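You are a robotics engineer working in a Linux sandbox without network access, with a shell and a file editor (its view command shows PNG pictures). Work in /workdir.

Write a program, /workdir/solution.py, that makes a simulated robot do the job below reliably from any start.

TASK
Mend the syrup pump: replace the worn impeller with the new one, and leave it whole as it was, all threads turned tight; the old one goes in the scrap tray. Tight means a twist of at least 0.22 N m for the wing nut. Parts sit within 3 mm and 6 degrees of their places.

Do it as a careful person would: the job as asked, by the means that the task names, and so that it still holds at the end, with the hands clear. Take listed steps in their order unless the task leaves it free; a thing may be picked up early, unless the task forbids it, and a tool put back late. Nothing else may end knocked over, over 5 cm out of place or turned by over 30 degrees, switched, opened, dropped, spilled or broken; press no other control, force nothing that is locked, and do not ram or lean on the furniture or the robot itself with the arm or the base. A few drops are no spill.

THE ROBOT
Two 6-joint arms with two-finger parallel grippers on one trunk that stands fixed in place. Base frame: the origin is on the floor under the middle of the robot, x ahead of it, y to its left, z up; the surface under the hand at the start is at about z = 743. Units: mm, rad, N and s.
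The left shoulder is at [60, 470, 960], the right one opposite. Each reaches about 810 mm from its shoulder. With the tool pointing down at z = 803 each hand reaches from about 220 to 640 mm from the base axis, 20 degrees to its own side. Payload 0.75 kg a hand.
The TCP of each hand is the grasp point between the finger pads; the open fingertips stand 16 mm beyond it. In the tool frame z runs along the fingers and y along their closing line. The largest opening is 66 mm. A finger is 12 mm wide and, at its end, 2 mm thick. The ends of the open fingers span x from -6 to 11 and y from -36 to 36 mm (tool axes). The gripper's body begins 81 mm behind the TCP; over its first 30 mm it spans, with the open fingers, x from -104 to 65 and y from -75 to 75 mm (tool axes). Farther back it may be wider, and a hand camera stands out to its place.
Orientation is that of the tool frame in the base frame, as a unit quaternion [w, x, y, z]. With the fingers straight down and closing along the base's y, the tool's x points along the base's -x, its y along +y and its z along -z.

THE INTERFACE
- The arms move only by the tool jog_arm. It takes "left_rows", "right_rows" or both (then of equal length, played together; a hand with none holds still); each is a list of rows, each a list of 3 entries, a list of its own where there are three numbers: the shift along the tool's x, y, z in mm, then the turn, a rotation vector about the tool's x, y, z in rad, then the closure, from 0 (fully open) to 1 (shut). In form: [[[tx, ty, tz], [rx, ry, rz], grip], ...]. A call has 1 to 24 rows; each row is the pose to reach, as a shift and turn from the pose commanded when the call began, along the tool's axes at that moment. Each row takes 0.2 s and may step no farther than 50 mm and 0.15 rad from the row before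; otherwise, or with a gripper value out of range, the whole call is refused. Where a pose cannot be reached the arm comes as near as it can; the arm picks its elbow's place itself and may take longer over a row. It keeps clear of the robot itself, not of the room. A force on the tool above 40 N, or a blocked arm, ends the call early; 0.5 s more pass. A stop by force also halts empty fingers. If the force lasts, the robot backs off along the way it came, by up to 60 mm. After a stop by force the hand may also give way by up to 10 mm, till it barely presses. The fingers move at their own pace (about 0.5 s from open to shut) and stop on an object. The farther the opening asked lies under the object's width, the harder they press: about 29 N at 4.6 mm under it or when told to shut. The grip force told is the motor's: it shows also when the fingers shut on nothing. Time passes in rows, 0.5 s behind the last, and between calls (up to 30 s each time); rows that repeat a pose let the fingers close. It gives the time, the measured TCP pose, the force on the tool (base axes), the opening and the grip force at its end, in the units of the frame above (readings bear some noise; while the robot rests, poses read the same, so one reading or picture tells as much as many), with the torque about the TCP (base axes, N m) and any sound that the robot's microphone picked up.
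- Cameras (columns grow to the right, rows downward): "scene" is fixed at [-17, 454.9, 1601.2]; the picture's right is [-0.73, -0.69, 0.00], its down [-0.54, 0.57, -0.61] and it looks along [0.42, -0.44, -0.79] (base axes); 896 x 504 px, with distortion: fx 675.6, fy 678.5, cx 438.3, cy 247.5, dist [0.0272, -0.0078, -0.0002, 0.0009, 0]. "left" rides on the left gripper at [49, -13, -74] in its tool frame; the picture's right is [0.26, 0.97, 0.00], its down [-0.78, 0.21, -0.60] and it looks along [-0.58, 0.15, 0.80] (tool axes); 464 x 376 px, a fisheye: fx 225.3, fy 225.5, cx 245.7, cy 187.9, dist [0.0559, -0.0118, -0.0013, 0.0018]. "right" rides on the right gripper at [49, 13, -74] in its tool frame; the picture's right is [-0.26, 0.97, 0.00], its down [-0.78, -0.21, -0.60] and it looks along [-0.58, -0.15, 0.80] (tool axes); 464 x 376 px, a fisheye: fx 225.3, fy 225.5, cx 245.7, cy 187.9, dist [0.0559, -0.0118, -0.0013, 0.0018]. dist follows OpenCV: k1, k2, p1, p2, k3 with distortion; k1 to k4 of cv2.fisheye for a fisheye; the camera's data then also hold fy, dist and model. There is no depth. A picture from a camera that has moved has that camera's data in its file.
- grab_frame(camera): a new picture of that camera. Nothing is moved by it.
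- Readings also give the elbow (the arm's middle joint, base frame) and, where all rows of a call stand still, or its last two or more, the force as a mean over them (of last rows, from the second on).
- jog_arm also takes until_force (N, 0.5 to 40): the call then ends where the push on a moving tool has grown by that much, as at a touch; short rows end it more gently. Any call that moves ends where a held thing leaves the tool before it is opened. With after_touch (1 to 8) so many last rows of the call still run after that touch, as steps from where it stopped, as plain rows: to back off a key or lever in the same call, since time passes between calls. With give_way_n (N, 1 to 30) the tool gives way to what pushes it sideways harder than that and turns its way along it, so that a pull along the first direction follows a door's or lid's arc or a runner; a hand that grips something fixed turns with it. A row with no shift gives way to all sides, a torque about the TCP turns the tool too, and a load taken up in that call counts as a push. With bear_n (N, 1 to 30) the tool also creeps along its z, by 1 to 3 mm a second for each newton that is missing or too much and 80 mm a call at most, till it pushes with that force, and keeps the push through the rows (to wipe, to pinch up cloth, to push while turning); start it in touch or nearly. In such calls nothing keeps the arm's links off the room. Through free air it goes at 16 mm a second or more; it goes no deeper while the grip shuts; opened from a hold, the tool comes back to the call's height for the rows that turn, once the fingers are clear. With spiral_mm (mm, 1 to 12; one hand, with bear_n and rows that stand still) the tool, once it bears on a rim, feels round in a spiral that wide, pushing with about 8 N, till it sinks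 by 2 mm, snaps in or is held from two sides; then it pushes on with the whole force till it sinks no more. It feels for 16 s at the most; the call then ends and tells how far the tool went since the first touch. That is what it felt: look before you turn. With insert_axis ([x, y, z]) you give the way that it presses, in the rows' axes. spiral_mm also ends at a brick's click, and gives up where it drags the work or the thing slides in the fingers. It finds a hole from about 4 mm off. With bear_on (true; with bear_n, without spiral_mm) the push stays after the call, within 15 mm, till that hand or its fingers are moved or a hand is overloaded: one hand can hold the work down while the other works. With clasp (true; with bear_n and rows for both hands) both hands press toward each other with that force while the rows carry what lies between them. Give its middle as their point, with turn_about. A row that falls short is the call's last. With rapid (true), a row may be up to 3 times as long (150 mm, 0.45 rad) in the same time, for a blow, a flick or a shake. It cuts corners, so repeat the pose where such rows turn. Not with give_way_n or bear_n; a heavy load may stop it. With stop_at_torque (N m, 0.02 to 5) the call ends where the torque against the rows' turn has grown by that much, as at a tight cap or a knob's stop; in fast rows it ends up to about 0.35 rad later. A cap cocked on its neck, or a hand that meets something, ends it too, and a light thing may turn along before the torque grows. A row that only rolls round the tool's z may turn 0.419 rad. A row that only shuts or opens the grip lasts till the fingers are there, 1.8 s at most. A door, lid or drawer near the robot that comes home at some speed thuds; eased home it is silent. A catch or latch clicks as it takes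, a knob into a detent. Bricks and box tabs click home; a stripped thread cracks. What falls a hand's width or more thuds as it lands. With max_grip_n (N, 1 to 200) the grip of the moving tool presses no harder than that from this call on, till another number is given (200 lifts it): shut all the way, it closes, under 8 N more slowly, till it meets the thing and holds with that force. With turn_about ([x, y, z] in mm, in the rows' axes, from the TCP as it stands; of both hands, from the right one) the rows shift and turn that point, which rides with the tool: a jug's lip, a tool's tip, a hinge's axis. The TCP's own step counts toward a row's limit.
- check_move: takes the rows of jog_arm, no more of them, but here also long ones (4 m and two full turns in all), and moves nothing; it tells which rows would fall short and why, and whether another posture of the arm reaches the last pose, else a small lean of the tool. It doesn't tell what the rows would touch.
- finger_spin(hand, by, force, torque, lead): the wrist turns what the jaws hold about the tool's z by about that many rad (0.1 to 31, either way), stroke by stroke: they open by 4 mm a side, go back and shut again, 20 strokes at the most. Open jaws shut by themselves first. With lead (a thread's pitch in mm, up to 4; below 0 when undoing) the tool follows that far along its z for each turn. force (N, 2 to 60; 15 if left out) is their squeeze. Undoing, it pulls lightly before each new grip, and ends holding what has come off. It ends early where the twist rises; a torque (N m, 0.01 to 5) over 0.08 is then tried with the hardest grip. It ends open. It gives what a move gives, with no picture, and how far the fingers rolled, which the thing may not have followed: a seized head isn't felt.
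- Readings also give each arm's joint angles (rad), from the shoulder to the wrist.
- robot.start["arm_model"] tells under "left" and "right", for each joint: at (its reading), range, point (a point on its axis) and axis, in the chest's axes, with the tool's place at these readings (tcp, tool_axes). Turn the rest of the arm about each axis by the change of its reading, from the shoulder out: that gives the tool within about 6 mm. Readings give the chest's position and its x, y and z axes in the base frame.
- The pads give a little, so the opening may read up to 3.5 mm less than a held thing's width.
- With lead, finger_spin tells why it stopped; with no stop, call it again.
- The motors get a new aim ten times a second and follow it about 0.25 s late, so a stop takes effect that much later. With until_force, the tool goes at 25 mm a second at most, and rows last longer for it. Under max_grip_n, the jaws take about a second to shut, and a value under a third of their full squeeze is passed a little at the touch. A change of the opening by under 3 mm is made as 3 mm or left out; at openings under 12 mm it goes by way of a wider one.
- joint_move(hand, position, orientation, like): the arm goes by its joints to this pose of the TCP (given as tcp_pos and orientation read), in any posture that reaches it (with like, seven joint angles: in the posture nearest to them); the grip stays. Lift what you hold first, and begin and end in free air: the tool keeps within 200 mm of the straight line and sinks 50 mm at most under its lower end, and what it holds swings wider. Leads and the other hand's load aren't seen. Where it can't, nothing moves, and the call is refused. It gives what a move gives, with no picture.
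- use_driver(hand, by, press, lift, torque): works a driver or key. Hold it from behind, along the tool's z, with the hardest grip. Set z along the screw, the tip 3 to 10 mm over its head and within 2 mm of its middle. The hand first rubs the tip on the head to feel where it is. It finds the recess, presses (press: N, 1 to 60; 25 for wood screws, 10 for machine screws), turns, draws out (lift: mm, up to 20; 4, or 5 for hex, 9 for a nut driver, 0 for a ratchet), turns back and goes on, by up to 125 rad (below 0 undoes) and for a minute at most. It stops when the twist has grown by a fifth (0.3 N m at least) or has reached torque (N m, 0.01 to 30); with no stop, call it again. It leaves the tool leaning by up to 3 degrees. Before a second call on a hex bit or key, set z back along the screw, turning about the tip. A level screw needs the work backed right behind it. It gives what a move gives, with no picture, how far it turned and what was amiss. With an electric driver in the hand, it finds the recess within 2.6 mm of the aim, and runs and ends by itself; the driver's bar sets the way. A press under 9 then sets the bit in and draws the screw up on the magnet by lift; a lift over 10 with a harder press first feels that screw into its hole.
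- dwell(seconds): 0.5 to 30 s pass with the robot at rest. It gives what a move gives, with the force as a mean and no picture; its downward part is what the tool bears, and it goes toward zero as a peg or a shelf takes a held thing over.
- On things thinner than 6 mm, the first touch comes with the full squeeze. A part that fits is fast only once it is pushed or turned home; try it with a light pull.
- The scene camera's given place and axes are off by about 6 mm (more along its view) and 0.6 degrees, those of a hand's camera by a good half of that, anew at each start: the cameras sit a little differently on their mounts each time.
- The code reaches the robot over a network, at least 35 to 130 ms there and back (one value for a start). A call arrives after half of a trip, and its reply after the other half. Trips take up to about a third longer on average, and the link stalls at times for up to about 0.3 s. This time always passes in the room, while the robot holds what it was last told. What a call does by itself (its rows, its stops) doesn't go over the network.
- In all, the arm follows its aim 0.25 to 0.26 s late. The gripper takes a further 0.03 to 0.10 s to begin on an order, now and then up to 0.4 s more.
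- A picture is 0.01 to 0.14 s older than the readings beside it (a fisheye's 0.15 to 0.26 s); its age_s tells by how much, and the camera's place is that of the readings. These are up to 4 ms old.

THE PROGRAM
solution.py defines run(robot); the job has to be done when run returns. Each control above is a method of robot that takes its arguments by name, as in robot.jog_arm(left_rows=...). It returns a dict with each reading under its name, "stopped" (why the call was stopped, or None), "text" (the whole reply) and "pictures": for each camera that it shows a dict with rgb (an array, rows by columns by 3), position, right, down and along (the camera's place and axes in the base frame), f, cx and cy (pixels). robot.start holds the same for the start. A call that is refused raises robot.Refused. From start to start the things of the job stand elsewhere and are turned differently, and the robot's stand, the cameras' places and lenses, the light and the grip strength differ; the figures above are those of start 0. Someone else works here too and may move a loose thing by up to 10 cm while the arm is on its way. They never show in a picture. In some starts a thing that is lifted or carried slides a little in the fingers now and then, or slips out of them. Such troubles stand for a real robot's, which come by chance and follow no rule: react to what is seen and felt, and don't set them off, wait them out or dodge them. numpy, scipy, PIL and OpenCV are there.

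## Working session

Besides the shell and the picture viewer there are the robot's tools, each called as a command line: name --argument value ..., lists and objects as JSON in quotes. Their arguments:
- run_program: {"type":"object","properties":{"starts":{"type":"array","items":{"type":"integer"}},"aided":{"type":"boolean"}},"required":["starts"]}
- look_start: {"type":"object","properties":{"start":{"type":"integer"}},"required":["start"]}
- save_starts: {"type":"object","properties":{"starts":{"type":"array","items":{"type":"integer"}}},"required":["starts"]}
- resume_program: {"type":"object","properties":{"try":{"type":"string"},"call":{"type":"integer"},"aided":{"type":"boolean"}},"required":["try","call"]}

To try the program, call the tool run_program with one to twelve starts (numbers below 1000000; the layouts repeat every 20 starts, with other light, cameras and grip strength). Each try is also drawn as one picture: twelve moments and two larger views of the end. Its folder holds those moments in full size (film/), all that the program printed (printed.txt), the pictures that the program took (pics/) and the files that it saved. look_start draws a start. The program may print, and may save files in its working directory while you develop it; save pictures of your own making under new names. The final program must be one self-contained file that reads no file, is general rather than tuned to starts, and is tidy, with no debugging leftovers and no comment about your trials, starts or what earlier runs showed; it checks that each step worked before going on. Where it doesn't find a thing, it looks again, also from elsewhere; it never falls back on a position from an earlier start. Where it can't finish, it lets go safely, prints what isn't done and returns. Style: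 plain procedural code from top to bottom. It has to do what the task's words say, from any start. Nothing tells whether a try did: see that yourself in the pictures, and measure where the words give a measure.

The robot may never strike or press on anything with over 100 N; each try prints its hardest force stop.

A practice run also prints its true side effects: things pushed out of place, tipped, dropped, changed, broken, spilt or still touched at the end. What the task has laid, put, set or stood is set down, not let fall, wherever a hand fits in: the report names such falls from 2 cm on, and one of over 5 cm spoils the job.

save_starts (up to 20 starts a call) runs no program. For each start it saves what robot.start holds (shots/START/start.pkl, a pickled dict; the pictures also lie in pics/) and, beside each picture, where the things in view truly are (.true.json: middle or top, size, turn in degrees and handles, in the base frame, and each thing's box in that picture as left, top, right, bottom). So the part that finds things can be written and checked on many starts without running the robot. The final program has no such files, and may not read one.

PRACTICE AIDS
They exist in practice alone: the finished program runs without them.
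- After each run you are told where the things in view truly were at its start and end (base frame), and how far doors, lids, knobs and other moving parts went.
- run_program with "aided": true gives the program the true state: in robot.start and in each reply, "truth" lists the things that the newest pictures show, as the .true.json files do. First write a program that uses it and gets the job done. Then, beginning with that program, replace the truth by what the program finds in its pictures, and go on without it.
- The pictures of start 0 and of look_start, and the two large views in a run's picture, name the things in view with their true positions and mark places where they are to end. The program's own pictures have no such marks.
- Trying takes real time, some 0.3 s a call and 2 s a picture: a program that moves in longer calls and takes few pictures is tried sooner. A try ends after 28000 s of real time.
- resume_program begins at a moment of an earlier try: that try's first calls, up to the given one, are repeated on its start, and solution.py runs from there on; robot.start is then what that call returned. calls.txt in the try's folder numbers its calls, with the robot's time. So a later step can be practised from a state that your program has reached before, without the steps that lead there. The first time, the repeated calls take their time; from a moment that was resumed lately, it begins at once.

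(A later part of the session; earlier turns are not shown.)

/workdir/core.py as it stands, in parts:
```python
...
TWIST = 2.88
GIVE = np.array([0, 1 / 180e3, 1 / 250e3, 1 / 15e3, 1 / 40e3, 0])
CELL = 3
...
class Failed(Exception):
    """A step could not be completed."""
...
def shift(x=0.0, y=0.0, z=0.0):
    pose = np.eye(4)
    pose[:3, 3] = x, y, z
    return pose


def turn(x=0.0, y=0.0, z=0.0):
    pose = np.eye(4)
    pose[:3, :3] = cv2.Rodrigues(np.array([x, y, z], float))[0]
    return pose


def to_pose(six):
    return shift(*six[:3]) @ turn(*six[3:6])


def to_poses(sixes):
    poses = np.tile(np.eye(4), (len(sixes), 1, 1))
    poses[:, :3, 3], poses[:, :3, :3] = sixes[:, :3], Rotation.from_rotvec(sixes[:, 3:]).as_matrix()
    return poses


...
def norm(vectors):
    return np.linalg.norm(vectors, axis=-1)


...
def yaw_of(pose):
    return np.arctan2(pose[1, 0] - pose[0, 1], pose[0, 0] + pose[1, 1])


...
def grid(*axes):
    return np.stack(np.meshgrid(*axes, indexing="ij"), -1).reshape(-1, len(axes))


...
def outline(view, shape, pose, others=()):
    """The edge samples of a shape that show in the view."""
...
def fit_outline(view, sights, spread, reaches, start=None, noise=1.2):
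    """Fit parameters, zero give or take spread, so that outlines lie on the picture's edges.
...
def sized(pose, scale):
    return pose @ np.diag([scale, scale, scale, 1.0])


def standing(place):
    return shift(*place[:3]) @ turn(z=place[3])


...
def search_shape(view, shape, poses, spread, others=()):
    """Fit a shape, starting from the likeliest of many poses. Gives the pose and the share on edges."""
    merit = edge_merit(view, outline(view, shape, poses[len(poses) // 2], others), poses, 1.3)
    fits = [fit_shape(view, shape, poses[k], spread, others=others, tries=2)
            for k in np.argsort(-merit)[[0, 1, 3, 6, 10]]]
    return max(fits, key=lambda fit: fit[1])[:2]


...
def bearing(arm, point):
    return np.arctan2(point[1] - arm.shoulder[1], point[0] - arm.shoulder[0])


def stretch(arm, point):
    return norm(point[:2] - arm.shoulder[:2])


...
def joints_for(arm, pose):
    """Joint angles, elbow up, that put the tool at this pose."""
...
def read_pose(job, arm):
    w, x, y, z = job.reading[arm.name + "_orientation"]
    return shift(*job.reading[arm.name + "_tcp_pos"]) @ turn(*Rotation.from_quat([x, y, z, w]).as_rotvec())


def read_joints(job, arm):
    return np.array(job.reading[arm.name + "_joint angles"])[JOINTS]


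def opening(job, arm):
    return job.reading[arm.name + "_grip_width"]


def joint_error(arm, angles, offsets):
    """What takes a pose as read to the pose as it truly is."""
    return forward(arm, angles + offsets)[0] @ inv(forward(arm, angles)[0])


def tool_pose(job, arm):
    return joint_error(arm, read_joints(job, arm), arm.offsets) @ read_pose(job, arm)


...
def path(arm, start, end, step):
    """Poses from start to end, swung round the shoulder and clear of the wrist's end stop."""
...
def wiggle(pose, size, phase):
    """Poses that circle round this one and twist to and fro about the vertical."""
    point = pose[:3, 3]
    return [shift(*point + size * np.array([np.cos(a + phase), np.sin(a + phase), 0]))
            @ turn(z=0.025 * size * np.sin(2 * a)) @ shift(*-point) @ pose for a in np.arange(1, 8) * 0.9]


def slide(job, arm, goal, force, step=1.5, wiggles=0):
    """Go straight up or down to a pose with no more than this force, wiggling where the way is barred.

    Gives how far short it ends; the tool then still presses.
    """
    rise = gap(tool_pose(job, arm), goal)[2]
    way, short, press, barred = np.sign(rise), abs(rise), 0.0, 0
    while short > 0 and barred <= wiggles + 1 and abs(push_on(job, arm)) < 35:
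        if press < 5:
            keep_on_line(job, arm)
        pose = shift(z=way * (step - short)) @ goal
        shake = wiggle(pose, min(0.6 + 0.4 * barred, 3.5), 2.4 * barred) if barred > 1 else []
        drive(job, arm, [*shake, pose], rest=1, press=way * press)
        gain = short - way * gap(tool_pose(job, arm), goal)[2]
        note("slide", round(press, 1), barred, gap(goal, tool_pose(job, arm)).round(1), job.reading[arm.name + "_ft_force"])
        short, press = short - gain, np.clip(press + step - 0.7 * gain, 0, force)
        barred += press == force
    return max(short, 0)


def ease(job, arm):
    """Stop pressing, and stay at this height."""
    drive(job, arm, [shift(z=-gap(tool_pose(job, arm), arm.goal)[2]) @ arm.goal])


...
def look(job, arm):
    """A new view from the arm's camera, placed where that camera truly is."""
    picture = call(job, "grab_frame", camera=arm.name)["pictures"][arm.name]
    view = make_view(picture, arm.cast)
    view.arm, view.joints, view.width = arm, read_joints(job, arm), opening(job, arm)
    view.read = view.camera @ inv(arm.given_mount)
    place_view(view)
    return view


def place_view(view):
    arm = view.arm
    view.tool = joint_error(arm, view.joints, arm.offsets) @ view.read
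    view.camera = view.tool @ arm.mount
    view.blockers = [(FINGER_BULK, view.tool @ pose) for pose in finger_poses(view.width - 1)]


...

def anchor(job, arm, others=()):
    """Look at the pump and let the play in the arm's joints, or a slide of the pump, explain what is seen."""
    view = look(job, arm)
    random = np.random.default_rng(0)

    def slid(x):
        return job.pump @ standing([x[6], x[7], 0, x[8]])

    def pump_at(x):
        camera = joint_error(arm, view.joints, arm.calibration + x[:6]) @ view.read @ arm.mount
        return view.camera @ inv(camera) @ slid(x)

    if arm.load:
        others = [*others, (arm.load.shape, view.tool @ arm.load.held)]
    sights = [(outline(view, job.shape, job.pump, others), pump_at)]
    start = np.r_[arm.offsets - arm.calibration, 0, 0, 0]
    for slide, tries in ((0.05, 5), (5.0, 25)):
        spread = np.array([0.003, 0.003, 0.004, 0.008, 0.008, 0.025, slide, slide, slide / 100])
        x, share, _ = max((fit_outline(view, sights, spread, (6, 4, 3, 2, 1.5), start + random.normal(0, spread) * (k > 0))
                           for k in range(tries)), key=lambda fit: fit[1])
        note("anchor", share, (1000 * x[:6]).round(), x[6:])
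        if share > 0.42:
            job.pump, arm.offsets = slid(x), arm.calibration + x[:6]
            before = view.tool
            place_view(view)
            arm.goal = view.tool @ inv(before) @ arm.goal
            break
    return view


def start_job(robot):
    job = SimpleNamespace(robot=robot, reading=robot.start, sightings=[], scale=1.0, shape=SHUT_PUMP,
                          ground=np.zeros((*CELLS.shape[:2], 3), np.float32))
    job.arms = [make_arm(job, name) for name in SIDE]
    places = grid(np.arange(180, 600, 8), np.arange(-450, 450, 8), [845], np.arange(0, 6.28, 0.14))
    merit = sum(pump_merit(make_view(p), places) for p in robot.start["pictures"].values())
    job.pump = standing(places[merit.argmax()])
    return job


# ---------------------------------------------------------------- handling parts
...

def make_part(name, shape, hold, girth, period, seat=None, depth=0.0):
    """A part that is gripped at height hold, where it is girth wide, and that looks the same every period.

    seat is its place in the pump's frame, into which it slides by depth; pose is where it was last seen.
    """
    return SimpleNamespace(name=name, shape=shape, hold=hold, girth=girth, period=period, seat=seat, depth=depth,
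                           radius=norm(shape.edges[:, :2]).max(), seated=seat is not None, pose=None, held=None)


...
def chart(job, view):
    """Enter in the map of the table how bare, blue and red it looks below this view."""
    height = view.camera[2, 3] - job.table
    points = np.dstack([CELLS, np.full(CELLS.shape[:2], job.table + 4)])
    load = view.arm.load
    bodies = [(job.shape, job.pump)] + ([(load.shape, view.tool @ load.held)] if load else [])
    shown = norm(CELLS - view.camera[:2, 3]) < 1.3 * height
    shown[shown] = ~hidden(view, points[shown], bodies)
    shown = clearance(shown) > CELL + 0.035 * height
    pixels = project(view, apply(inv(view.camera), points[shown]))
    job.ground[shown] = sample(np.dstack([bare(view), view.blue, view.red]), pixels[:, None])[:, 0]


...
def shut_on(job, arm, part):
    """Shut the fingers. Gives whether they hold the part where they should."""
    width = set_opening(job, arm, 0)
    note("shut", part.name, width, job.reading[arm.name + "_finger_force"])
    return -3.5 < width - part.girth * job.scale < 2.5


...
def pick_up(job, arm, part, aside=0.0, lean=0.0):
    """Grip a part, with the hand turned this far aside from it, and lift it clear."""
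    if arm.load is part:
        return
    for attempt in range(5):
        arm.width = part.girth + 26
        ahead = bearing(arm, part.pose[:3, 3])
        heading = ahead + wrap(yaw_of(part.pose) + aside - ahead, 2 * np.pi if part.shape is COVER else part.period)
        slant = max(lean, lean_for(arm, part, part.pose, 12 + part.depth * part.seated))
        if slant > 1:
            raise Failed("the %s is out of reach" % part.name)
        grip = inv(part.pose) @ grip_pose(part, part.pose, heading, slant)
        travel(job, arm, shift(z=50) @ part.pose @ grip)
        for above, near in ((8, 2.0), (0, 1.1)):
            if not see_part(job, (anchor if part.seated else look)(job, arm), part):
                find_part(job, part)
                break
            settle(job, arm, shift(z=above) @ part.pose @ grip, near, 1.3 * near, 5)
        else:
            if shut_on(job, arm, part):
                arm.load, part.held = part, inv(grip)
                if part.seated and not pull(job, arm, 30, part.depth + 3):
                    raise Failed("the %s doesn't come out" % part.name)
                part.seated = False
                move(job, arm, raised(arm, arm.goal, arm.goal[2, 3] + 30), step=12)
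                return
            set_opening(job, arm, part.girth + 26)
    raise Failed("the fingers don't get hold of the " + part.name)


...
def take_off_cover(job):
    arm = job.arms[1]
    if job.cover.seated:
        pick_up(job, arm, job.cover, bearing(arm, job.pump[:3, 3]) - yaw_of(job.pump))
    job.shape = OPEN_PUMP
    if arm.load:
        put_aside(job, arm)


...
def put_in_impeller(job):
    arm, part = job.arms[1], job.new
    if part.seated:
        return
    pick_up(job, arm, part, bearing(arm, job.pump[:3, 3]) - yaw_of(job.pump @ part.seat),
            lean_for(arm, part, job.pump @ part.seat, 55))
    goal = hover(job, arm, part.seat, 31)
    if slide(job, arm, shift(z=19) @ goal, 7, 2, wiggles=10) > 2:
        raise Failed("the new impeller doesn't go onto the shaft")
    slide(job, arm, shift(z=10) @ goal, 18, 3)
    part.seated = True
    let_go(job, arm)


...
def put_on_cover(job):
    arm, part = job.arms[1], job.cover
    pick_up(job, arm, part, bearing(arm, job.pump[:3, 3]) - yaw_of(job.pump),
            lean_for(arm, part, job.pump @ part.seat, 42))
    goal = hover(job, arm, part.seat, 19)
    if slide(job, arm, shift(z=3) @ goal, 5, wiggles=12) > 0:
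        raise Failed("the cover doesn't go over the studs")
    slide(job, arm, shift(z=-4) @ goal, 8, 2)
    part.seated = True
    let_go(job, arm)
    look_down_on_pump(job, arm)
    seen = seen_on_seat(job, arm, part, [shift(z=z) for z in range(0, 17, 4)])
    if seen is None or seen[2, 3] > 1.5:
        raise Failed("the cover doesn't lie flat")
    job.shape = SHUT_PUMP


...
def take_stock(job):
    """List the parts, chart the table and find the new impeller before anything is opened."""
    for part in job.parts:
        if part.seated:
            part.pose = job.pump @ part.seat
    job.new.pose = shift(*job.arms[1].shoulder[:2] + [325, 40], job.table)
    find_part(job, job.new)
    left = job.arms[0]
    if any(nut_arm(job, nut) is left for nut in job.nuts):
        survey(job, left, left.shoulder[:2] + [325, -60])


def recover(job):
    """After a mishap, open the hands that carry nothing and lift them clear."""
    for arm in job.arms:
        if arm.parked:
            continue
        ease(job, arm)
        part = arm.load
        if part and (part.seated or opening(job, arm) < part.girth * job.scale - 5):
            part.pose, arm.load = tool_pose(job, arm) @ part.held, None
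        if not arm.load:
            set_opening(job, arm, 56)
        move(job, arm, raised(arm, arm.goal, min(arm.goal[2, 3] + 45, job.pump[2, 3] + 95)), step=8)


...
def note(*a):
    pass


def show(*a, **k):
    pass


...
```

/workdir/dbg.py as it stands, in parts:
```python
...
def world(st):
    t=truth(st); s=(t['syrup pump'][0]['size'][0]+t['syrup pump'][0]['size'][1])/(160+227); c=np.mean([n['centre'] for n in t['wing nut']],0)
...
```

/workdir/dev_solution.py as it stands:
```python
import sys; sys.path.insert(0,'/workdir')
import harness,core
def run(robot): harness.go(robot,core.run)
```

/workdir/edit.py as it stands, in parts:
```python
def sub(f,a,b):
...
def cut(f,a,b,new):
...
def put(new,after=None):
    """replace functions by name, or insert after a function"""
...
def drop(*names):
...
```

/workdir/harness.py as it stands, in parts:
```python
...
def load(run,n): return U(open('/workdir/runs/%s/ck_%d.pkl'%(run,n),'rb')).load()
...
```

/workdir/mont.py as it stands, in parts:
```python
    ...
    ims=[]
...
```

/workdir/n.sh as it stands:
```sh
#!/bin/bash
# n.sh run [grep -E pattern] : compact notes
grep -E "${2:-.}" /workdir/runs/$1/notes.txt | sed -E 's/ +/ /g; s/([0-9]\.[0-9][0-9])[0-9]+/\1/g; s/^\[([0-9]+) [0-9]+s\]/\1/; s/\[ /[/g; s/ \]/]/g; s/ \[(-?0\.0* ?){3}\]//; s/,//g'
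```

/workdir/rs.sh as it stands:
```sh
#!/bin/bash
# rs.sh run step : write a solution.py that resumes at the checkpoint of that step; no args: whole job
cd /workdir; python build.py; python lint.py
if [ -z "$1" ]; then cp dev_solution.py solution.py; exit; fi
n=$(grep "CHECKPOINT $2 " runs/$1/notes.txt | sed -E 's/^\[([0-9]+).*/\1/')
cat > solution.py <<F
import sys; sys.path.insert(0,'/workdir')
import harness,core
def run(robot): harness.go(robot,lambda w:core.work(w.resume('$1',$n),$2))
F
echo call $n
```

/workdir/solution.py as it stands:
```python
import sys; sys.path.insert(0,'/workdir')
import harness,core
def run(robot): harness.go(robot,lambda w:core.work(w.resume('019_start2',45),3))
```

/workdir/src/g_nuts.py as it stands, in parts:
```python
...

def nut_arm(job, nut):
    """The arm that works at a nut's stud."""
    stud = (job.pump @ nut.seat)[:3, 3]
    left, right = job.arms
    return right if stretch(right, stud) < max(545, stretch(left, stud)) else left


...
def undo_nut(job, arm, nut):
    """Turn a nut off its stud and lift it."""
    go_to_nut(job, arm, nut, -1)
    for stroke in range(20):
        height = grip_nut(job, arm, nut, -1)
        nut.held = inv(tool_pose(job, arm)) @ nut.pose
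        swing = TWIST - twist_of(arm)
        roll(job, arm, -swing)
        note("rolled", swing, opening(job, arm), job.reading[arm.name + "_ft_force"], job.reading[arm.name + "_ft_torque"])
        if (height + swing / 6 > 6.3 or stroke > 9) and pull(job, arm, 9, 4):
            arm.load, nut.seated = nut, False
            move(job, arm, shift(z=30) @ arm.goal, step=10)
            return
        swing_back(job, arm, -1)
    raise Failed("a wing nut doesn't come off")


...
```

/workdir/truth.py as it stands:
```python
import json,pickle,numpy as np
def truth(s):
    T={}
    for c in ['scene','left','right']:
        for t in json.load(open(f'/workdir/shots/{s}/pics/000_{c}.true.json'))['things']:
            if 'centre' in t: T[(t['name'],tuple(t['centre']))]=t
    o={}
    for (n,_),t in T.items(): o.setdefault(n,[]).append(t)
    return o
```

View /workdir/tmp/a.png

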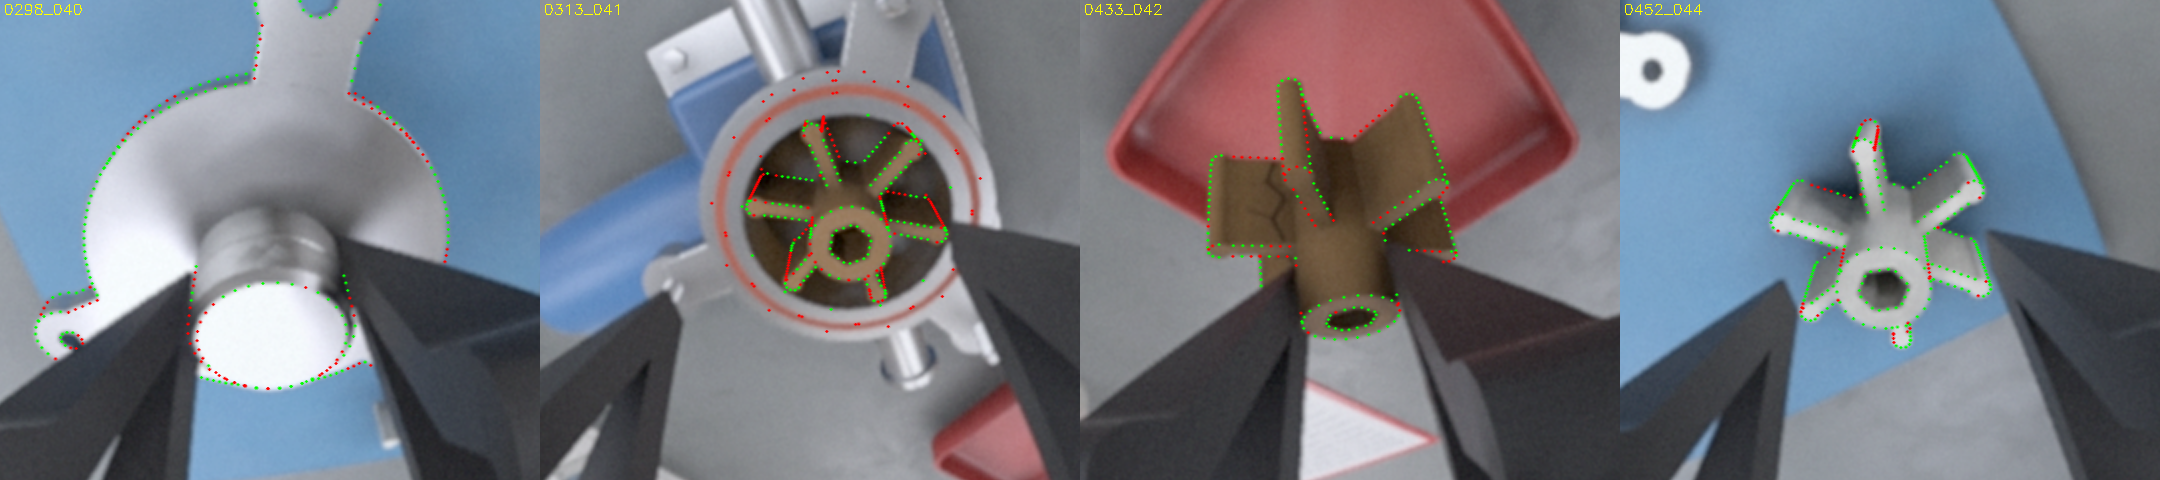

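```bash
cd /workdir && cat > t8.py <<'E'
from dbg import *
import harness
def data(run,name,ck):
    L=pickle.load(open(f'runs/{run}/log.pkl','rb'))
    job=harness.load(*ck); arm=job.arms[name=='right']; n0=ck[1]
    aim=arm.aim; D=[]
    for i,(n,k,r) in enumerate(L[1:],n0+1):
        if name+'_rows' not in k: continue
        job.reading=r; row=k[name+'_rows'][-1]; aim=aim@to_pose(np.r_[row[0],row[1]])
        if r['stopped']: aim=read_pose(job,arm); continue
        q=read_joints(job,arm); b=turn(z=-bearing(arm,aim[:3,3]))[:3,:3]
        D.append(np.r_[i,q,1000*(joints_for(arm,aim)-q),b@r[name+'_ft_force'],b@r[name+'_ft_torque']])
    return np.array(D)
def pr(D,a,b):
    for d in D[(D[:,0]>=a)&(D[:,0]<=b)]: print(int(d[0]),(1000*d[1:7]).round().astype(int),d[7:13].round().astype(int),d[13:16].round().astype(int),d[16:].round(2))
if __name__=='__main__':
    D=data('020_start2','right',('019_start2',45))
    pr(D,284,293); pr(D,325,335); pr(D,355,366); pr(D,419,429)
    E=D[(D[:,0]>=450)&(D[:,0]<675)]; E=E[abs(E[:,2]-np.median(E[:,2]))<.03]
    A=np.c_[E[:,7:13],np.ones(len(E))]; c=np.linalg.lstsq(A,E[:,13:],rcond=None)[0]; print(c.T.round(3),(A@c-E[:,13:]).std(0),E[:,13:].std(0),E[:,7:13].std(0),E[0,1:7])
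    for s in range(20):
        p=world(s)[0][:2,3]; t=np.array(truth(s)['scrap tray'][0]['centre'][:2]); print(s,*[int(norm(x-[60,y])) for x in (p,t) for y in (-470,470)],end=' | ')
E
python t8.py | sed -E 's/ +/ /g'
```

```text
284 [ 859 410 1676 17 1047 -63] [ -1 5 3 13 3 -11] [-4 0 1] [-0.12 -0.2 0. ]
285 [ 859 412 1670 19 1058 -68] [-2 2 -1 12 -2 -8] [-10 0 -2] [-0.2 -0.27 -0.08]
286 [ 857 412 1670 23 1056 -72] [ -1 -34 -2 9 -6 -5] [ 1 0 -6] [-0.24 0.21 -0.03]
287 [ 857 412 1670 23 1054 -72] [ -1 -41 -6 9 -3 -5] [ 1 0 -9] [ 0.01 0.19 -0.02]
288 [ 857 412 1669 23 1056 -70] [ -1 -48 -8 10 -5 -7] [ 3 -1 -9] [-0.06 0.17 -0.08]
289 [ 857 410 1663 24 1063 -70] [ -1 -53 -5 10 -11 -7] [ -4 0 -12] [-0.04 -0.27 0.01]
290 [ 855 403 1665 26 1066 -73] [ 1 -54 -11 8 -9 -4] [ 5 0 -10] [ 0.07 0.11 -0.02]
291 [ 855 396 1663 24 1070 -72] [ 1 -54 -14 11 -5 -5] [ -4 -1 -12] [ 0.06 -0.17 -0.03]
292 [ 855 382 1655 23 1077 -72] [ 1 -46 -11 12 -3 -5] [ -3 0 -10] [ 0.03 -0.18 -0.02]
293 [ 855 372 1648 23 1089 -72] [ 1 -42 -12 11 8 -5] [ 1 0 -11] [-0.03 -0.31 -0.02]
325 [ 857 248 2033 10 471 -63] [ 5 10 5 6 -4 5] [2 0 3] [ 0.03 0.26 -0.01]
326 [ 859 250 2033 12 469 -63] [ 3 8 5 4 -2 5] [-2 -1 8] [ 0.03 0.25 -0.02]
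327 [ 860 250 2032 5 473 -51] [ 1 -23 -4 14 3 -8] [ 0 0 -13] [-0.03 -0.46 0.03]
328 [ 862 250 2032 3 475 -47] [ -3 -31 -7 20 -7 -17] [ 1 0 -15] [ 0.14 -0.3 -0.04]
329 [ 862 248 2032 5 475 -49] [ -3 -36 -10 18 -12 -15] [ -1 0 -16] [-0.07 -0.14 -0.01]
330 [ 860 248 2032 10 475 -54] [ -1 -43 -14 13 -18 -10] [ -3 1 -15] [0.18 0.27 0.03]
331 [ 860 248 2032 10 475 -56] [ -1 -51 -17 13 -23 -8] [ 1 1 -16] [-0.07 0.54 0.01]
332 [ 860 248 2032 7 471 -52] [ -1 -58 -21 17 -25 -12] [ -4 1 -16] [0.06 0.58 0.01]
333 [ 860 248 2032 9 471 -52] [ -1 -65 -25 14 -28 -12] [ -6 0 -19] [-0.02 0.52 0.02]
334 [ 862 248 2032 5 469 -45] [ -3 -73 -28 19 -32 -19] [ -7 0 -20] [ 0.15 0.69 -0.08]
335 [ 862 248 2032 5 469 -45] [ -3 -80 -32 18 -37 -19] [-11 0 -22] [0.09 0.57 0.02]
355 [ 887 262 2012 -73 483 91] [ 2 6 5 14 -1 -7] [0 0 3] [-0.1 0.19 0.03]
356 [ 883 260 2004 -54 499 72] [ 1 -24 0 15 -5 -8] [ 1 -1 -5] [-0.06 0.07 0.03]
357 [ 881 260 2004 -49 497 66] [ 1 -33 8 16 -11 -9] [ 6 -1 -3] [-0.09 0.28 -0.01]
358 [ 881 257 2009 -49 490 68] [ 0 -39 2 16 -13 -13] [ 7 0 -6] [ 0.06 0.39 -0.07]
359 [ 881 257 2009 -49 490 68] [ 0 -46 -2 16 -15 -13] [ 3 0 -9] [-0.04 0.15 0.01]
360 [ 880 255 2009 -44 490 63] [ 1 -52 -6 10 -20 -8] [ 0 1 -13] [ 0.12 -0.1 -0.11]
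361 [ 880 253 2009 -42 490 59] [ 1 -57 -10 8 -24 -4] [ -2 -1 -13] [ 0.05 0.12 -0.1 ]
362 [ 881 251 2009 -52 490 75] [ 0 -63 -20 18 -26 -21] [-10 0 -16] [ 0.13 0.21 -0.07]
363 [ 881 248 2009 -47 490 66] [ 0 -68 -24 11 -30 -12] [ -9 0 -16] [-0.05 0.44 -0.09]
364 [ 880 248 2009 -40 490 59] [ 1 -76 -28 5 -29 -5] [-13 0 -23] [-0.04 -0.12 -0.07]
365 [ 880 248 2009 -42 492 59] [ 1 -83 -32 7 -35 -5] [-11 1 -19] [-0.01 0.5 -0.06]
366 [ 878 246 2009 -37 492 56] [ 3 -88 -35 1 -40 -3] [-14 -1 -19] [-0.08 0.75 -0.12]
419 [ 904 290 1963 -52 503 70] [ 1 6 10 23 -6 -16] [ 2 -1 5] [-0.1 0.28 -0.09]
420 [ 902 290 1960 -42 511 59] [ 0 -28 2 23 0 -14] [ 3 -1 -9] [-0.13 -0.46 -0.01]
421 [ 902 284 1960 -40 513 59] [ 0 -30 0 18 -6 -13] [ 2 0 -7] [-0.06 -0.06 0.03]
422 [ 899 283 1960 -31 513 51] [ 3 -38 -4 8 -1 -6] [ 3 0 -8] [-0.08 -0.15 0.02]
423 [ 899 279 1960 -33 517 51] [ 3 -42 -8 10 -7 -6] [-2 1 -8] [ 0.08 -0. -0.07]
424 [ 901 274 1958 -33 522 52] [ 1 -45 -10 10 -10 -8] [ -3 -1 -10] [-0.01 -0.07 0. ]
425 [ 899 271 1957 -24 524 37] [ 3 -50 -13 2 -8 6] [ -6 0 -12] [-0.1 -0.15 -0.02]
426 [ 901 262 1955 -33 532 47] [ 1 -49 -15 11 -16 -4] [ -7 -1 -10] [ 0.04 0.16 -0.04]
427 [ 901 262 1953 -33 534 51] [ 1 -58 -17 12 -3 -10] [ -1 -1 -17] [ 0.06 -0.32 -0.09]
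428 [ 901 232 1943 -33 541 45] [ 1 -35 -11 12 -15 -4] [-3 -1 -6] [-0.06 0.54 -0.03]
429 [ 902 213 1932 -35 581 49] [ 0 -26 -8 19 8 -13] [ 0 -1 -5] [ 0.08 -0.29 -0.02]
[[-0.042 -0.113 0.687 0.027 0.4 0.018 -3.275]
 [-0.181 0.005 -0.054 -0.085 -0.032 0.016 -1.31 ]
 [-0.079 0.165 0.152 0.1 0.037 0.034 2.552]
 [ 0.005 0. 0.001 -0.001 -0.002 -0.001 -0.016]
 [-0.005 0.005 0.009 0. -0.011 0.001 0.018]
 [ 0.001 0. -0. 0.004 0.001 0.002 0.054]] [1.784 0.55 1.39 0.062 0.144 0.032] [2.655 0.676 2.168 0.063 0.16 0.034] [1.714 8.04 3.503 2.765 2.695 4.051] [-0.044 0.457 1.838 0.021 0.85 0.414]
0 609 497 821 389 | 1 333 697 688 473 | 2 436 671 670 518 | 3 483 556 750 545 | 4 491 606 851 434 | 5 383 704 699 431 | 6 418 693 741 523 | 7 399 678 744 450 | 8 425 726 722 569 | 9 440 661 685 589 | 10 399 727 710 559 | 11 456 683 696 498 | 12 447 682 653 543 | 13 326 733 663 644 | 14 515 616 731 479 | 15 416 647 670 548 | 16 460 605 669 445 | 17 635 489 863 425 | 18 439 630 780 448 | 19 520 539 831 293 | 
```

```bash
cd /workdir
cat > /tmp/e.py <<'E'
import sys; sys.path.insert(0,'/workdir')
from edit import *
sub('a_geometry','1 / 15e3, 1 / 40e3, 0','0, 1 / 100e3, 0')
sub('f_work','return -3.5 < width - part.girth * job.scale < 2.5','return 0.68 * part.girth < width < part.girth * job.scale + 2.5')
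sub('h_job','opening(job, arm) < part.girth * job.scale - 5','opening(job, arm) < 2')
put('''
def pull(job, arm, rise, *forces, wiggles=0):
    """Pull on what is gripped, with these forces in turn. Gives whether it came up."""
    goal = shift(z=rise - gap(tool_pose(job, arm), arm.goal)[2]) @ arm.goal
    came = any(slide(job, arm, goal, force, 3, wiggles) == 0 for force in forces)
    ease(job, arm)
    return came
''')
sub('f_work','pull(job, arm, 30, part.depth + 3)','pull(job, arm, part.depth + 3, 11, 17, 25, wiggles=6)')
f='/workdir/src/g_nuts.py'; s=open(f).read().replace('pull(job, arm, 9, 4)','pull(job, arm, 4, 9)').replace('nut_arm(','arm_at('); open(f,'w').write(s)
drop('arm_at')
put('''
def arm_at(job, part):
    """The arm that works at a part's seat: the right one, if it gets there with its fingers upright."""
    point = (job.pump @ part.seat)[:3, 3]
    left, right = job.arms
    return right if stretch(right, point) < max(545, stretch(left, point)) else left
''','make_part')
sub('h_job','any(nut_arm(job, nut) is left for nut in job.nuts)','any(arm_at(job, nut) is left for nut in job.nuts)')
sub('h_job','''    arm = job.arms[1]
    if job.cover.seated''','''    arm = arm_at(job, job.cover)
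    if job.cover.seated''')
sub('h_job','''    arm = job.arms[1]
    look_down''','''    arm = arm_at(job, job.worn)
    look_down''')
sub('h_job','''    arm, part = job.arms[1], job.new
    for attempt''','''    arm, part = arm_at(job, job.new), job.new
    for attempt''')
sub('h_job','arm, part = job.arms[1], job.cover','arm, part = arm_at(job, job.cover), job.cover')
sub('d_motion','''        shake = wiggle(pose, min(0.6 + 0.4 * barred, 3.5), 2.4 * barred) if barred > 1 else []''','''        shake = wiggle(pose, min(1 + 0.4 * barred, 3.5), 2.4 * barred) if wiggles and press > 0.9 * force else []''')
sub('d_motion','barred <= wiggles + 1 and','barred < wiggles + 2 and')
put('''
def anchor(job, arm, others=()):
    """Look at the pump and let the play in the arm's joints, or a slide of the pump, explain what is seen."""
    view = look(job, arm)
    random = np.random.default_rng(0)
    others = [*others, *carried(view)]

    def slid(x):
        return job.pump @ standing([x[6], x[7], 0, x[8]])

    def pump_at(x):
        camera = joint_error(arm, view.joints, arm.calibration + x[:6]) @ view.read @ arm.mount
        return view.camera @ inv(camera) @ slid(x)

    start, best = np.r_[arm.offsets - arm.calibration, 0, 0, 0], 0.0
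    for loose, tries in ((0.05, 5), (3.0, 20)):
        if loose > 1:
            near = np.arange(-30, 31, 1.5)
            places = job.pump @ to_poses(grid(near, near, [0], [0], [0], np.arange(-0.3, 0.31, 0.025)))
            pose, share = search_shape(view, job.shape, places, [1, 1, 1, 0.005, 0.005, 0.015], others)
            if share > max(best + 0.1, 0.42):
                job.pump = sized(standing([*pose[:2, 3], job.pump[2, 3], yaw_of(pose)]), job.scale)
        sights = [(outline(view, job.shape, job.pump, others), pump_at)]
        spread = np.array([0.003, 0.003, 0.004, 0.008, 0.008, 0.025, loose, loose, loose / 100])
        starts = [start + random.normal(0, spread) * (k > 0) for k in range(tries)]
        x, share, _ = max((fit_outline(view, sights, spread, (6, 4, 3, 2, 1.5), s) for s in starts),
                          key=lambda fit: fit[1])
        note("anchor", share, (1000 * x[:6]).round(), x[6:])
        best = max(best, share)
        if share > 0.42:
            job.pump, arm.offsets = slid(x), arm.calibration + x[:6]
            before = view.tool
            place_view(view)
            arm.goal = view.tool @ inv(before) @ arm.goal
            return view
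    show(view, [(job.shape, job.pump)])
    if best < 0.3:
        raise Failed("the pump doesn't show where it stood")
    return view
''')
put('''
def carried(view):
    """What the hand holds, as a list of bodies that hide part of the view."""
    load = view.arm.load
    return [(load.shape, view.tool @ load.held)] if load else []
''','place_view')
sub('f_work','''    load = view.arm.load
    bodies = [(job.shape, job.pump)] + ([(load.shape, view.tool @ load.held)] if load else [])
''','')
sub('f_work','points[shown], bodies)','points[shown], [(job.shape, job.pump), *carried(view)])')
E
python /tmp/e.py; ./rs.sh 020_start2 8;  ./n.sh 020_start2 "anchor" | awk '{print $3}' | sort | head -8 | xargs
```

```text
unused {'VANE'}
long [734, 904] lines 1450
call 313
0.26 0.27 0.28 0.49 0.49 0.49 0.51 0.52
```

resume_program --try "020_start2" --call 313

```text
start 2: the program ran to its end; ended at 1420 s after 607 calls; force stops 1, the hardest at 40 N; side effects: none; picture: runs/021_start2/film.png
truly, at the start (base frame, mm): syrup pump middle [384.0, -166.0, 797.0], turned -124.0 degrees; new impeller middle [469.0, -484.0, 771.0], turned -36.0 degrees; pump cover middle [355.0, -146.0, 853.0], turned -124.0 degrees; wing nut middle [393.0, -172.0, 857.0], turned 84.0 degrees; wing nut middle [349.0, -80.0, 857.0], turned -17.0 degrees; wing nut middle [291.0, -164.0, 857.0], turned 95.0 degrees; scrap tray top [419.0, 96.0, 746.0], turned -93.0 degrees; scrap tray middle [419.0, 96.0, 755.0], turned -93.0 degrees; pump leaflet middle [698.0, -299.0, 873.0], turned -99.0 degrees; spares board middle [364.0, -517.0, 746.0], turned -103.0 degrees; drip insert middle [359.0, 321.0, 754.0], turned -88.0 degrees
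truly, at the end (base frame, mm): syrup pump middle [399.0, -155.0, 797.0], turned -144.0 degrees; pump cover middle [379.0, -127.0, 853.0], turned -144.0 degrees; wing nut middle [406.0, -164.0, 855.0], turned -62.0 degrees; wing nut middle [396.0, -62.0, 856.0], turned -40.0 degrees; wing nut middle [313.0, -122.0, 856.0], turned 95.0 degrees; worn impeller middle [423.0, 97.0, 768.0], turned -116.0 degrees; scrap tray top [420.0, 98.0, 746.0], turned -93.0 degrees; scrap tray middle [420.0, 98.0, 755.0], turned -93.0 degrees; drip insert middle [359.0, 321.0, 754.0], turned -88.0 degrees
Gave up: a wing nut isn't on its stud. Not done: turn wing nut 3 tight.
```

```bash
cd /workdir; ./n.sh 021_start2 "CHECK|TROUBLE|>>|Error|File" | cut -c1-200
```

```text
313 CHECKPOINT 8 put the worn impeller in the scrap tray
355 CHECKPOINT 9 put the new impeller on the shaft
389 CHECKPOINT 10 press the new impeller home
405 CHECKPOINT 11 put the cover on
444 CHECKPOINT 12 turn wing nut 1 tight
528 >> jog_arm {'stopped': 'stopped in row 8 (right hand): the torque grew by the amount asked; the commanded pose is now the measured one' 'stopped in row 8 (right hand)': 'the torque grew by the amo
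534 CHECKPOINT 13 turn wing nut 2 tight
665 >> jog_arm {'stopped': 'stopped in row 8 (right hand): the torque grew by the amount asked; the commanded pose is now the measured one' 'stopped in row 8 (right hand)': 'the torque grew by the amo
671 CHECKPOINT 14 turn wing nut 3 tight
799 >> jog_arm {'right hand out of reach approached as far as the arm can': "row 1 (row 1: the arm can't take that pose from this posture; short by 0.0 mm and 0.07 rad)"}
801 >> jog_arm {'right hand out of reach approached as far as the arm can': 'row 3 (row 3: joint 6 at its end (1 is at the shoulder); short by 3.0 mm and 0.36 rad)'}
802 >> jog_arm {'right hand out of reach approached as far as the arm can': 'row 1 (row 1: joint 6 at its end (1 is at the shoulder); short by 2.0 mm and 0.14 rad)'}
803 >> jog_arm {'right hand out of reach approached as far as the arm can': 'row 1 (row 1: joint 6 at its end (1 is at the shoulder); short by 1.0 mm and 0.12 rad)'}
804 >> jog_arm {'right hand out of reach approached as far as the arm can': 'row 1 (row 1: joint 6 at its end (1 is at the shoulder); short by 2.0 mm and 0.12 rad)'}
805 >> jog_arm {'right hand out of reach approached as far as the arm can': 'row 1 (row 1: joint 6 at its end (1 is at the shoulder); short by 1.0 mm and 0.12 rad)'}
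806 >> jog_arm {'right hand out of reach approached as far as the arm can': 'row 1 (row 1: joint 6 at its end (1 is at the shoulder); short by 1.0 mm and 0.12 rad)'}
808 >> jog_arm {'right hand out of reach approached as far as the arm can': 'row 1 (row 1: joint 6 at its end (1 is at the shoulder); short by 1.0 mm and 0.14 rad)'}
809 >> jog_arm {'right hand out of reach approached as far as the arm can': 'row 1 (row 1: joint 6 at its end (1 is at the shoulder); short by 2.0 mm and 0.12 rad)'}
810 >> jog_arm {'right hand out of reach approached as far as the arm can': 'row 1 (row 1: joint 6 at its end (1 is at the shoulder); short by 2.0 mm and 0.14 rad)'}
811 >> jog_arm {'right hand out of reach approached as far as the arm can': 'row 1 (row 1: joint 6 at its end (1 is at the shoulder); short by 1.0 mm and 0.14 rad)'}
812 >> jog_arm {'right hand out of reach approached as far as the arm can': 'row 1 (row 1: joint 6 at its end (1 is at the shoulder); short by 1.0 mm and 0.14 rad)'}
814 >> jog_arm {'right hand out of reach approached as far as the arm can': "row 1 (row 1: the arm can't take that pose from this posture; short by 0.0 mm and 0.07 rad)"}
816 >> jog_arm {'right hand out of reach approached as far as the arm can': 'row 1 (row 1: joint 6 at its end (1 is at the shoulder); short by 5.0 mm and 0.05 rad)'}
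817 >> jog_arm {'right hand out of reach approached as far as the arm can': 'row 1 (row 1: joint 6 at its end (1 is at the shoulder); short by 3.0 mm and 0.12 rad)'}
818 >> jog_arm {'right hand out of reach approached as far as the arm can': 'row 1 (row 1: joint 6 at its end (1 is at the shoulder); short by 2.0 mm and 0.12 rad)'}
819 >> jog_arm {'right hand out of reach approached as far as the arm can': 'row 1 (row 1: joint 6 at its end (1 is at the shoulder); short by 4.0 mm and 0.12 rad)'}
820 >> jog_arm {'right hand out of reach approached as far as the arm can': 'row 1 (row 1: joint 6 at its end (1 is at the shoulder); short by 5.0 mm and 0.12 rad)'}
822 >> jog_arm {'right hand out of reach approached as far as the arm can': "row 1 (row 1: the arm can't take that pose from this posture; short by 0.0 mm and 0.07 rad)"}
824 >> jog_arm {'right hand out of reach approached as far as the arm can': 'row 1 (row 1: joint 6 at its end (1 is at the shoulder); short by 4.0 mm and 0.05 rad)'}
825 >> jog_arm {'right hand out of reach approached as far as the arm can': 'row 1 (row 1: joint 6 at its end (1 is at the shoulder); short by 5.0 mm and 0.14 rad)'}
826 >> jog_arm {'right hand out of reach approached as far as the arm can': 'row 1 (row 1: joint 6 at its end (1 is at the shoulder); short by 7.0 mm and 0.14 rad)'}
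827 >> jog_arm {'right hand out of reach approached as far as the arm can': 'row 1 (row 1: joint 6 at its end (1 is at the shoulder); short by 9.0 mm and 0.14 rad)'}
828 >> jog_arm {'right hand out of reach approached as far as the arm can': 'row 1 (row 1: joint 6 at its end (1 is at the shoulder); short by 7.0 mm and 0.12 rad)'}
830 >> jog_arm {'right hand out of reach approached as far as the arm can': 'row 1 (row 1: joint 6 at its end (1 is at the shoulder); short by 0.0 mm and 0.05 rad)'}
832 >> jog_arm {'right hand out of reach approached as far as the arm can': 'row 1 (row 1: joint 6 at its end (1 is at the shoulder); short by 11.0 mm and 0.08 rad)'}
833 >> jog_arm {'right hand out of reach approached as far as the arm can': 'row 1 (row 1: joint 6 at its end (1 is at the shoulder); short by 8.0 mm and 0.12 rad)'}
834 >> jog_arm {'right hand out of reach approached as far as the arm can': 'row 1 (row 1: joint 6 at its end (1 is at the shoulder); short by 8.0 mm and 0.12 rad)'}
835 >> jog_arm {'right hand out of reach approached as far as the arm can': 'row 1 (row 1: joint 6 at its end (1 is at the shoulder); short by 7.0 mm and 0.14 rad)'}
836 >> jog_arm {'right hand out of reach approached as far as the arm can': 'row 1 (row 1: joint 6 at its end (1 is at the shoulder); short by 4.0 mm and 0.12 rad)'}
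838 >> jog_arm {'right hand out of reach approached as far as the arm can': 'row 1 (row 1: joint 6 at its end (1 is at the shoulder); short by 0.0 mm and 0.05 rad)'}
840 >> jog_arm {'right hand out of reach approached as far as the arm can': 'row 1 (row 1: joint 6 at its end (1 is at the shoulder); short by 4.0 mm and 0.05 rad)'}
841 >> jog_arm {'right hand out of reach approached as far as the arm can': 'row 1 (row 1: joint 6 at its end (1 is at the shoulder); short by 5.0 mm and 0.12 rad)'}
842 >> jog_arm {'right hand out of reach approached as far as the arm can': 'row 1 (row 1: joint 6 at its end (1 is at the shoulder); short by 4.0 mm and 0.12 rad)'}
843 >> jog_arm {'right hand out of reach approached as far as the arm can': 'row 1 (row 1: joint 6 at its end (1 is at the shoulder); short by 5.0 mm and 0.14 rad)'}
844 >> jog_arm {'right hand out of reach approached as far as the arm can': 'row 1 (row 1: joint 6 at its end (1 is at the shoulder); short by 6.0 mm and 0.12 rad)'}
846 >> jog_arm {'right hand out of reach approached as far as the arm can': 'row 1 (row 1: joint 6 at its end (1 is at the shoulder); short by 0.0 mm and 0.05 rad)'}
846 TROUBLE put_on_nut the fingers don't get hold of a wing nut
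849 >> jog_arm {'right hand out of reach approached as far as the arm can': 'row 3 (row 3: joint 6 at its end (1 is at the shoulder); short by 4.0 mm and 0.05 rad)'}
853 >> jog_arm {'right hand out of reach approached as far as the arm can': 'row 2 (row 2: joint 6 at its end (1 is at the shoulder); short by 7.0 mm and 0.10 rad)'}
854 >> jog_arm {'right hand out of reach approached as far as the arm can': 'row 1 (row 1: joint 6 at its end (1 is at the shoulder); short by 10.0 mm and 0.12 rad)'}
855 >> jog_arm {'right hand out of reach approached as far as the arm can': 'row 1 (row 1: joint 6 at its end (1 is at the shoulder); short by 10.0 mm and 0.14 rad)'}
856 >> jog_arm {'right hand out of reach approached as far as the arm can': 'row 1 (row 1: joint 6 at its end (1 is at the shoulder); short by 12.0 mm and 0.14 rad)'}
857 >> jog_arm {'right hand out of reach approached as far as the arm can': 'row 1 (row 1: joint 6 at its end (1 is at the shoulder); short by 13.0 mm and 0.12 rad)'}
859 >> jog_arm {'right hand out of reach approached as far as the arm can': 'row 1 (row 1: joint 6 at its end (1 is at the shoulder); short by 13.0 mm and 0.14 rad)'}
860 >> jog_arm {'right hand out of reach approached as far as the arm can': 'row 1 (row 1: joint 6 at its end (1 is at the shoulder); short by 11.0 mm and 0.12 rad)'}
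861 >> jog_arm {'right hand out of reach approached as far as the arm can': 'row 1 (row 1: joint 6 at its end (1 is at the shoulder); short by 12.0 mm and 0.10 rad)'}
862 >> jog_arm {'right hand out of reach approached as far as the arm can': 'row 1 (row 1: joint 6 at its end (1 is at the shoulder); short by 13.0 mm and 0.12 rad)'}
863 >> jog_arm {'right hand out of reach approached as far as the arm can': 'row 1 (row 1: joint 6 at its end (1 is at the shoulder); short by 11.0 mm and 0.14 rad)'}
865 >> jog_arm {'stopped': 'stopped in row 1 (right hand): the force on the tool passed its limit at 40 N (the readings are from after the stop); the commanded pose is now the measured one' 'stopped i
865 TROUBLE put_on_nut stopped in row 1 (right hand): the force on the tool passed its limit at 40 N (the readings are from after the stop); the commanded pose is now the measured one
868 >> jog_arm {'right hand out of reach approached as far as the arm can': 'row 5 (row 5: joint 6 at its end (1 is at the shoulder); short by 10.0 mm and 0.01 rad)'}
869 >> jog_arm {'right hand out of reach approached as far as the arm can': 'row 2 (row 2: joint 6 at its end (1 is at the shoulder); short by 3.0 mm and 0.08 rad)'}
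871 >> jog_arm {'right hand out of reach approached as far as the arm can': 'row 2 (row 2: joint 6 at its end (1 is at the shoulder); short by 1.0 mm and 0.34 rad)'}
872 >> jog_arm {'right hand out of reach approached as far as the arm can': 'row 1 (row 1: joint 6 at its end (1 is at the shoulder); short by 11.0 mm and 0.12 rad)'}
873 >> jog_arm {'right hand out of reach approached as far as the arm can': 'row 1 (row 1: joint 6 at its end (1 is at the shoulder); short by 18.0 mm and 0.14 rad)'}
874 >> jog_arm {'right hand out of reach approached as far as the arm can': 'row 1 (row 1: joint 6 at its end (1 is at the shoulder); short by 18.0 mm and 0.12 rad)'}
875 >> jog_arm {'right hand out of reach approached as far as the arm can': 'row 1 (row 1: joint 6 at its end (1 is at the shoulder); short by 16.0 mm and 0.08 rad)'}
876 >> jog_arm {'right hand out of reach approached as far as the arm can': 'row 1 (row 1: joint 6 at its end (1 is at the shoulder); short by 19.0 mm and 0.14 rad)'}
878 >> jog_arm {'right hand out of reach approached as far as the arm can': 'row 1 (row 1: joint 6 at its end (1 is at the shoulder); short by 15.0 mm and 0.14 rad)'}
879 >> jog_arm {'right hand out of reach approached as far as the arm can': 'row 1 (row 1: joint 6 at its end (1 is at the shoulder); short by 10.0 mm and 0.12 rad)'}
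880 >> jog_arm {'right hand out of reach approached as far as the arm can': 'row 1 (row 1: joint 6 at its end (1 is at the shoulder); short by 8.0 mm and 0.10 rad)'}
881 >> jog_arm {'right hand out of reach approached as far as the arm can': 'row 1 (row 1: joint 6 at its end (1 is at the shoulder); short by 8.0 mm and 0.12 rad)'}
882 >> jog_arm {'right hand out of reach approached as far as the arm can': 'row 1 (row 1: joint 6 at its end (1 is at the shoulder); short by 9.0 mm and 0.14 rad)'}
885 TROUBLE put_on_nut a wing nut isn't on its stud
891 >> jog_arm {'right hand out of reach approached as far as the arm can': 'row 3 (row 3: joint 6 at its end (1 is at the shoulder); short by 2.0 mm and 0.14 rad)'}
892 >> jog_arm {'right hand out of reach approached as far as the arm can': 'row 1 (row 1: joint 6 at its end (1 is at the shoulder); short by 13.0 mm and 0.14 rad)'}
893 >> jog_arm {'right hand out of reach approached as far as the arm can': 'row 1 (row 1: joint 6 at its end (1 is at the shoulder); short by 11.0 mm and 0.07 rad)'}
894 >> jog_arm {'right hand out of reach approached as far as the arm can': 'row 1 (row 1: joint 6 at its end (1 is at the shoulder); short by 17.0 mm and 0.12 rad)'}
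895 >> jog_arm {'right hand out of reach approached as far as the arm can': 'row 1 (row 1: joint 6 at its end (1 is at the shoulder); short by 4.0 mm and 0.12 rad)'}
896 >> jog_arm {'right hand out of reach approached as far as the arm can': 'row 1 (row 1: joint 6 at its end (1 is at the shoulder); short by 7.0 mm and 0.12 rad)'}
898 >> jog_arm {'right hand out of reach approached as far as the arm can': 'row 1 (row 1: joint 6 at its end (1 is at the shoulder); short by 10.0 mm and 0.10 rad)'}
899 >> jog_arm {'right hand out of reach approached as far as the arm can': 'row 1 (row 1: joint 6 at its end (1 is at the shoulder); short by 13.0 mm and 0.08 rad)'}
900 >> jog_arm {'right hand out of reach approached as far as the arm can': 'row 1 (row 1: joint 6 at its end (1 is at the shoulder); short by 11.0 mm and 0.07 rad)'}
901 >> jog_arm {'right hand out of reach approached as far as the arm can': 'row 1 (row 1: joint 6 at its end (1 is at the shoulder); short by 30.0 mm and 0.14 rad)'}
902 >> jog_arm {'right hand out of reach approached as far as the arm can': 'row 1 (row 1: joint 6 at its end (1 is at the shoulder); short by 31.0 mm and 0.10 rad)'}
906 >> jog_arm {'right hand out of reach approached as far as the arm can': 'row 3 (row 3: joint 6 at its end (1 is at the shoulder); short by 11.0 mm and 0.03 rad)'}
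907 >> jog_arm {'right hand out of reach approached as far as the arm can': 'row 1 (row 1: joint 6 at its end (1 is at the shoulder); short by 21.0 mm and 0.10 rad)'}
908 >> jog_arm {'right hand out of reach approached as far as the arm can': 'row 1 (row 1: joint 6 at its end (1 is at the shoulder); short by 17.0 mm and 0.12 rad)'}
909 >> jog_arm {'right hand out of reach approached as far as the arm can': 'row 1 (row 1: joint 6 at its end (1 is at the shoulder); short by 25.0 mm and 0.14 rad)'}
910 >> jog_arm {'right hand out of reach approached as far as the arm can': 'row 1 (row 1: joint 6 at its end (1 is at the shoulder); short by 23.0 mm and 0.14 rad)'}
913 TROUBLE put_on_nut a wing nut isn't on its stud
918 TROUBLE put_on_nut a wing nut isn't on its stud
920 >> jog_arm {'right hand out of reach approached as far as the arm can': 'row 11 (row 11: joint 6 at its end (1 is at the shoulder); short by 8.0 mm and 0.03 rad)'}
```

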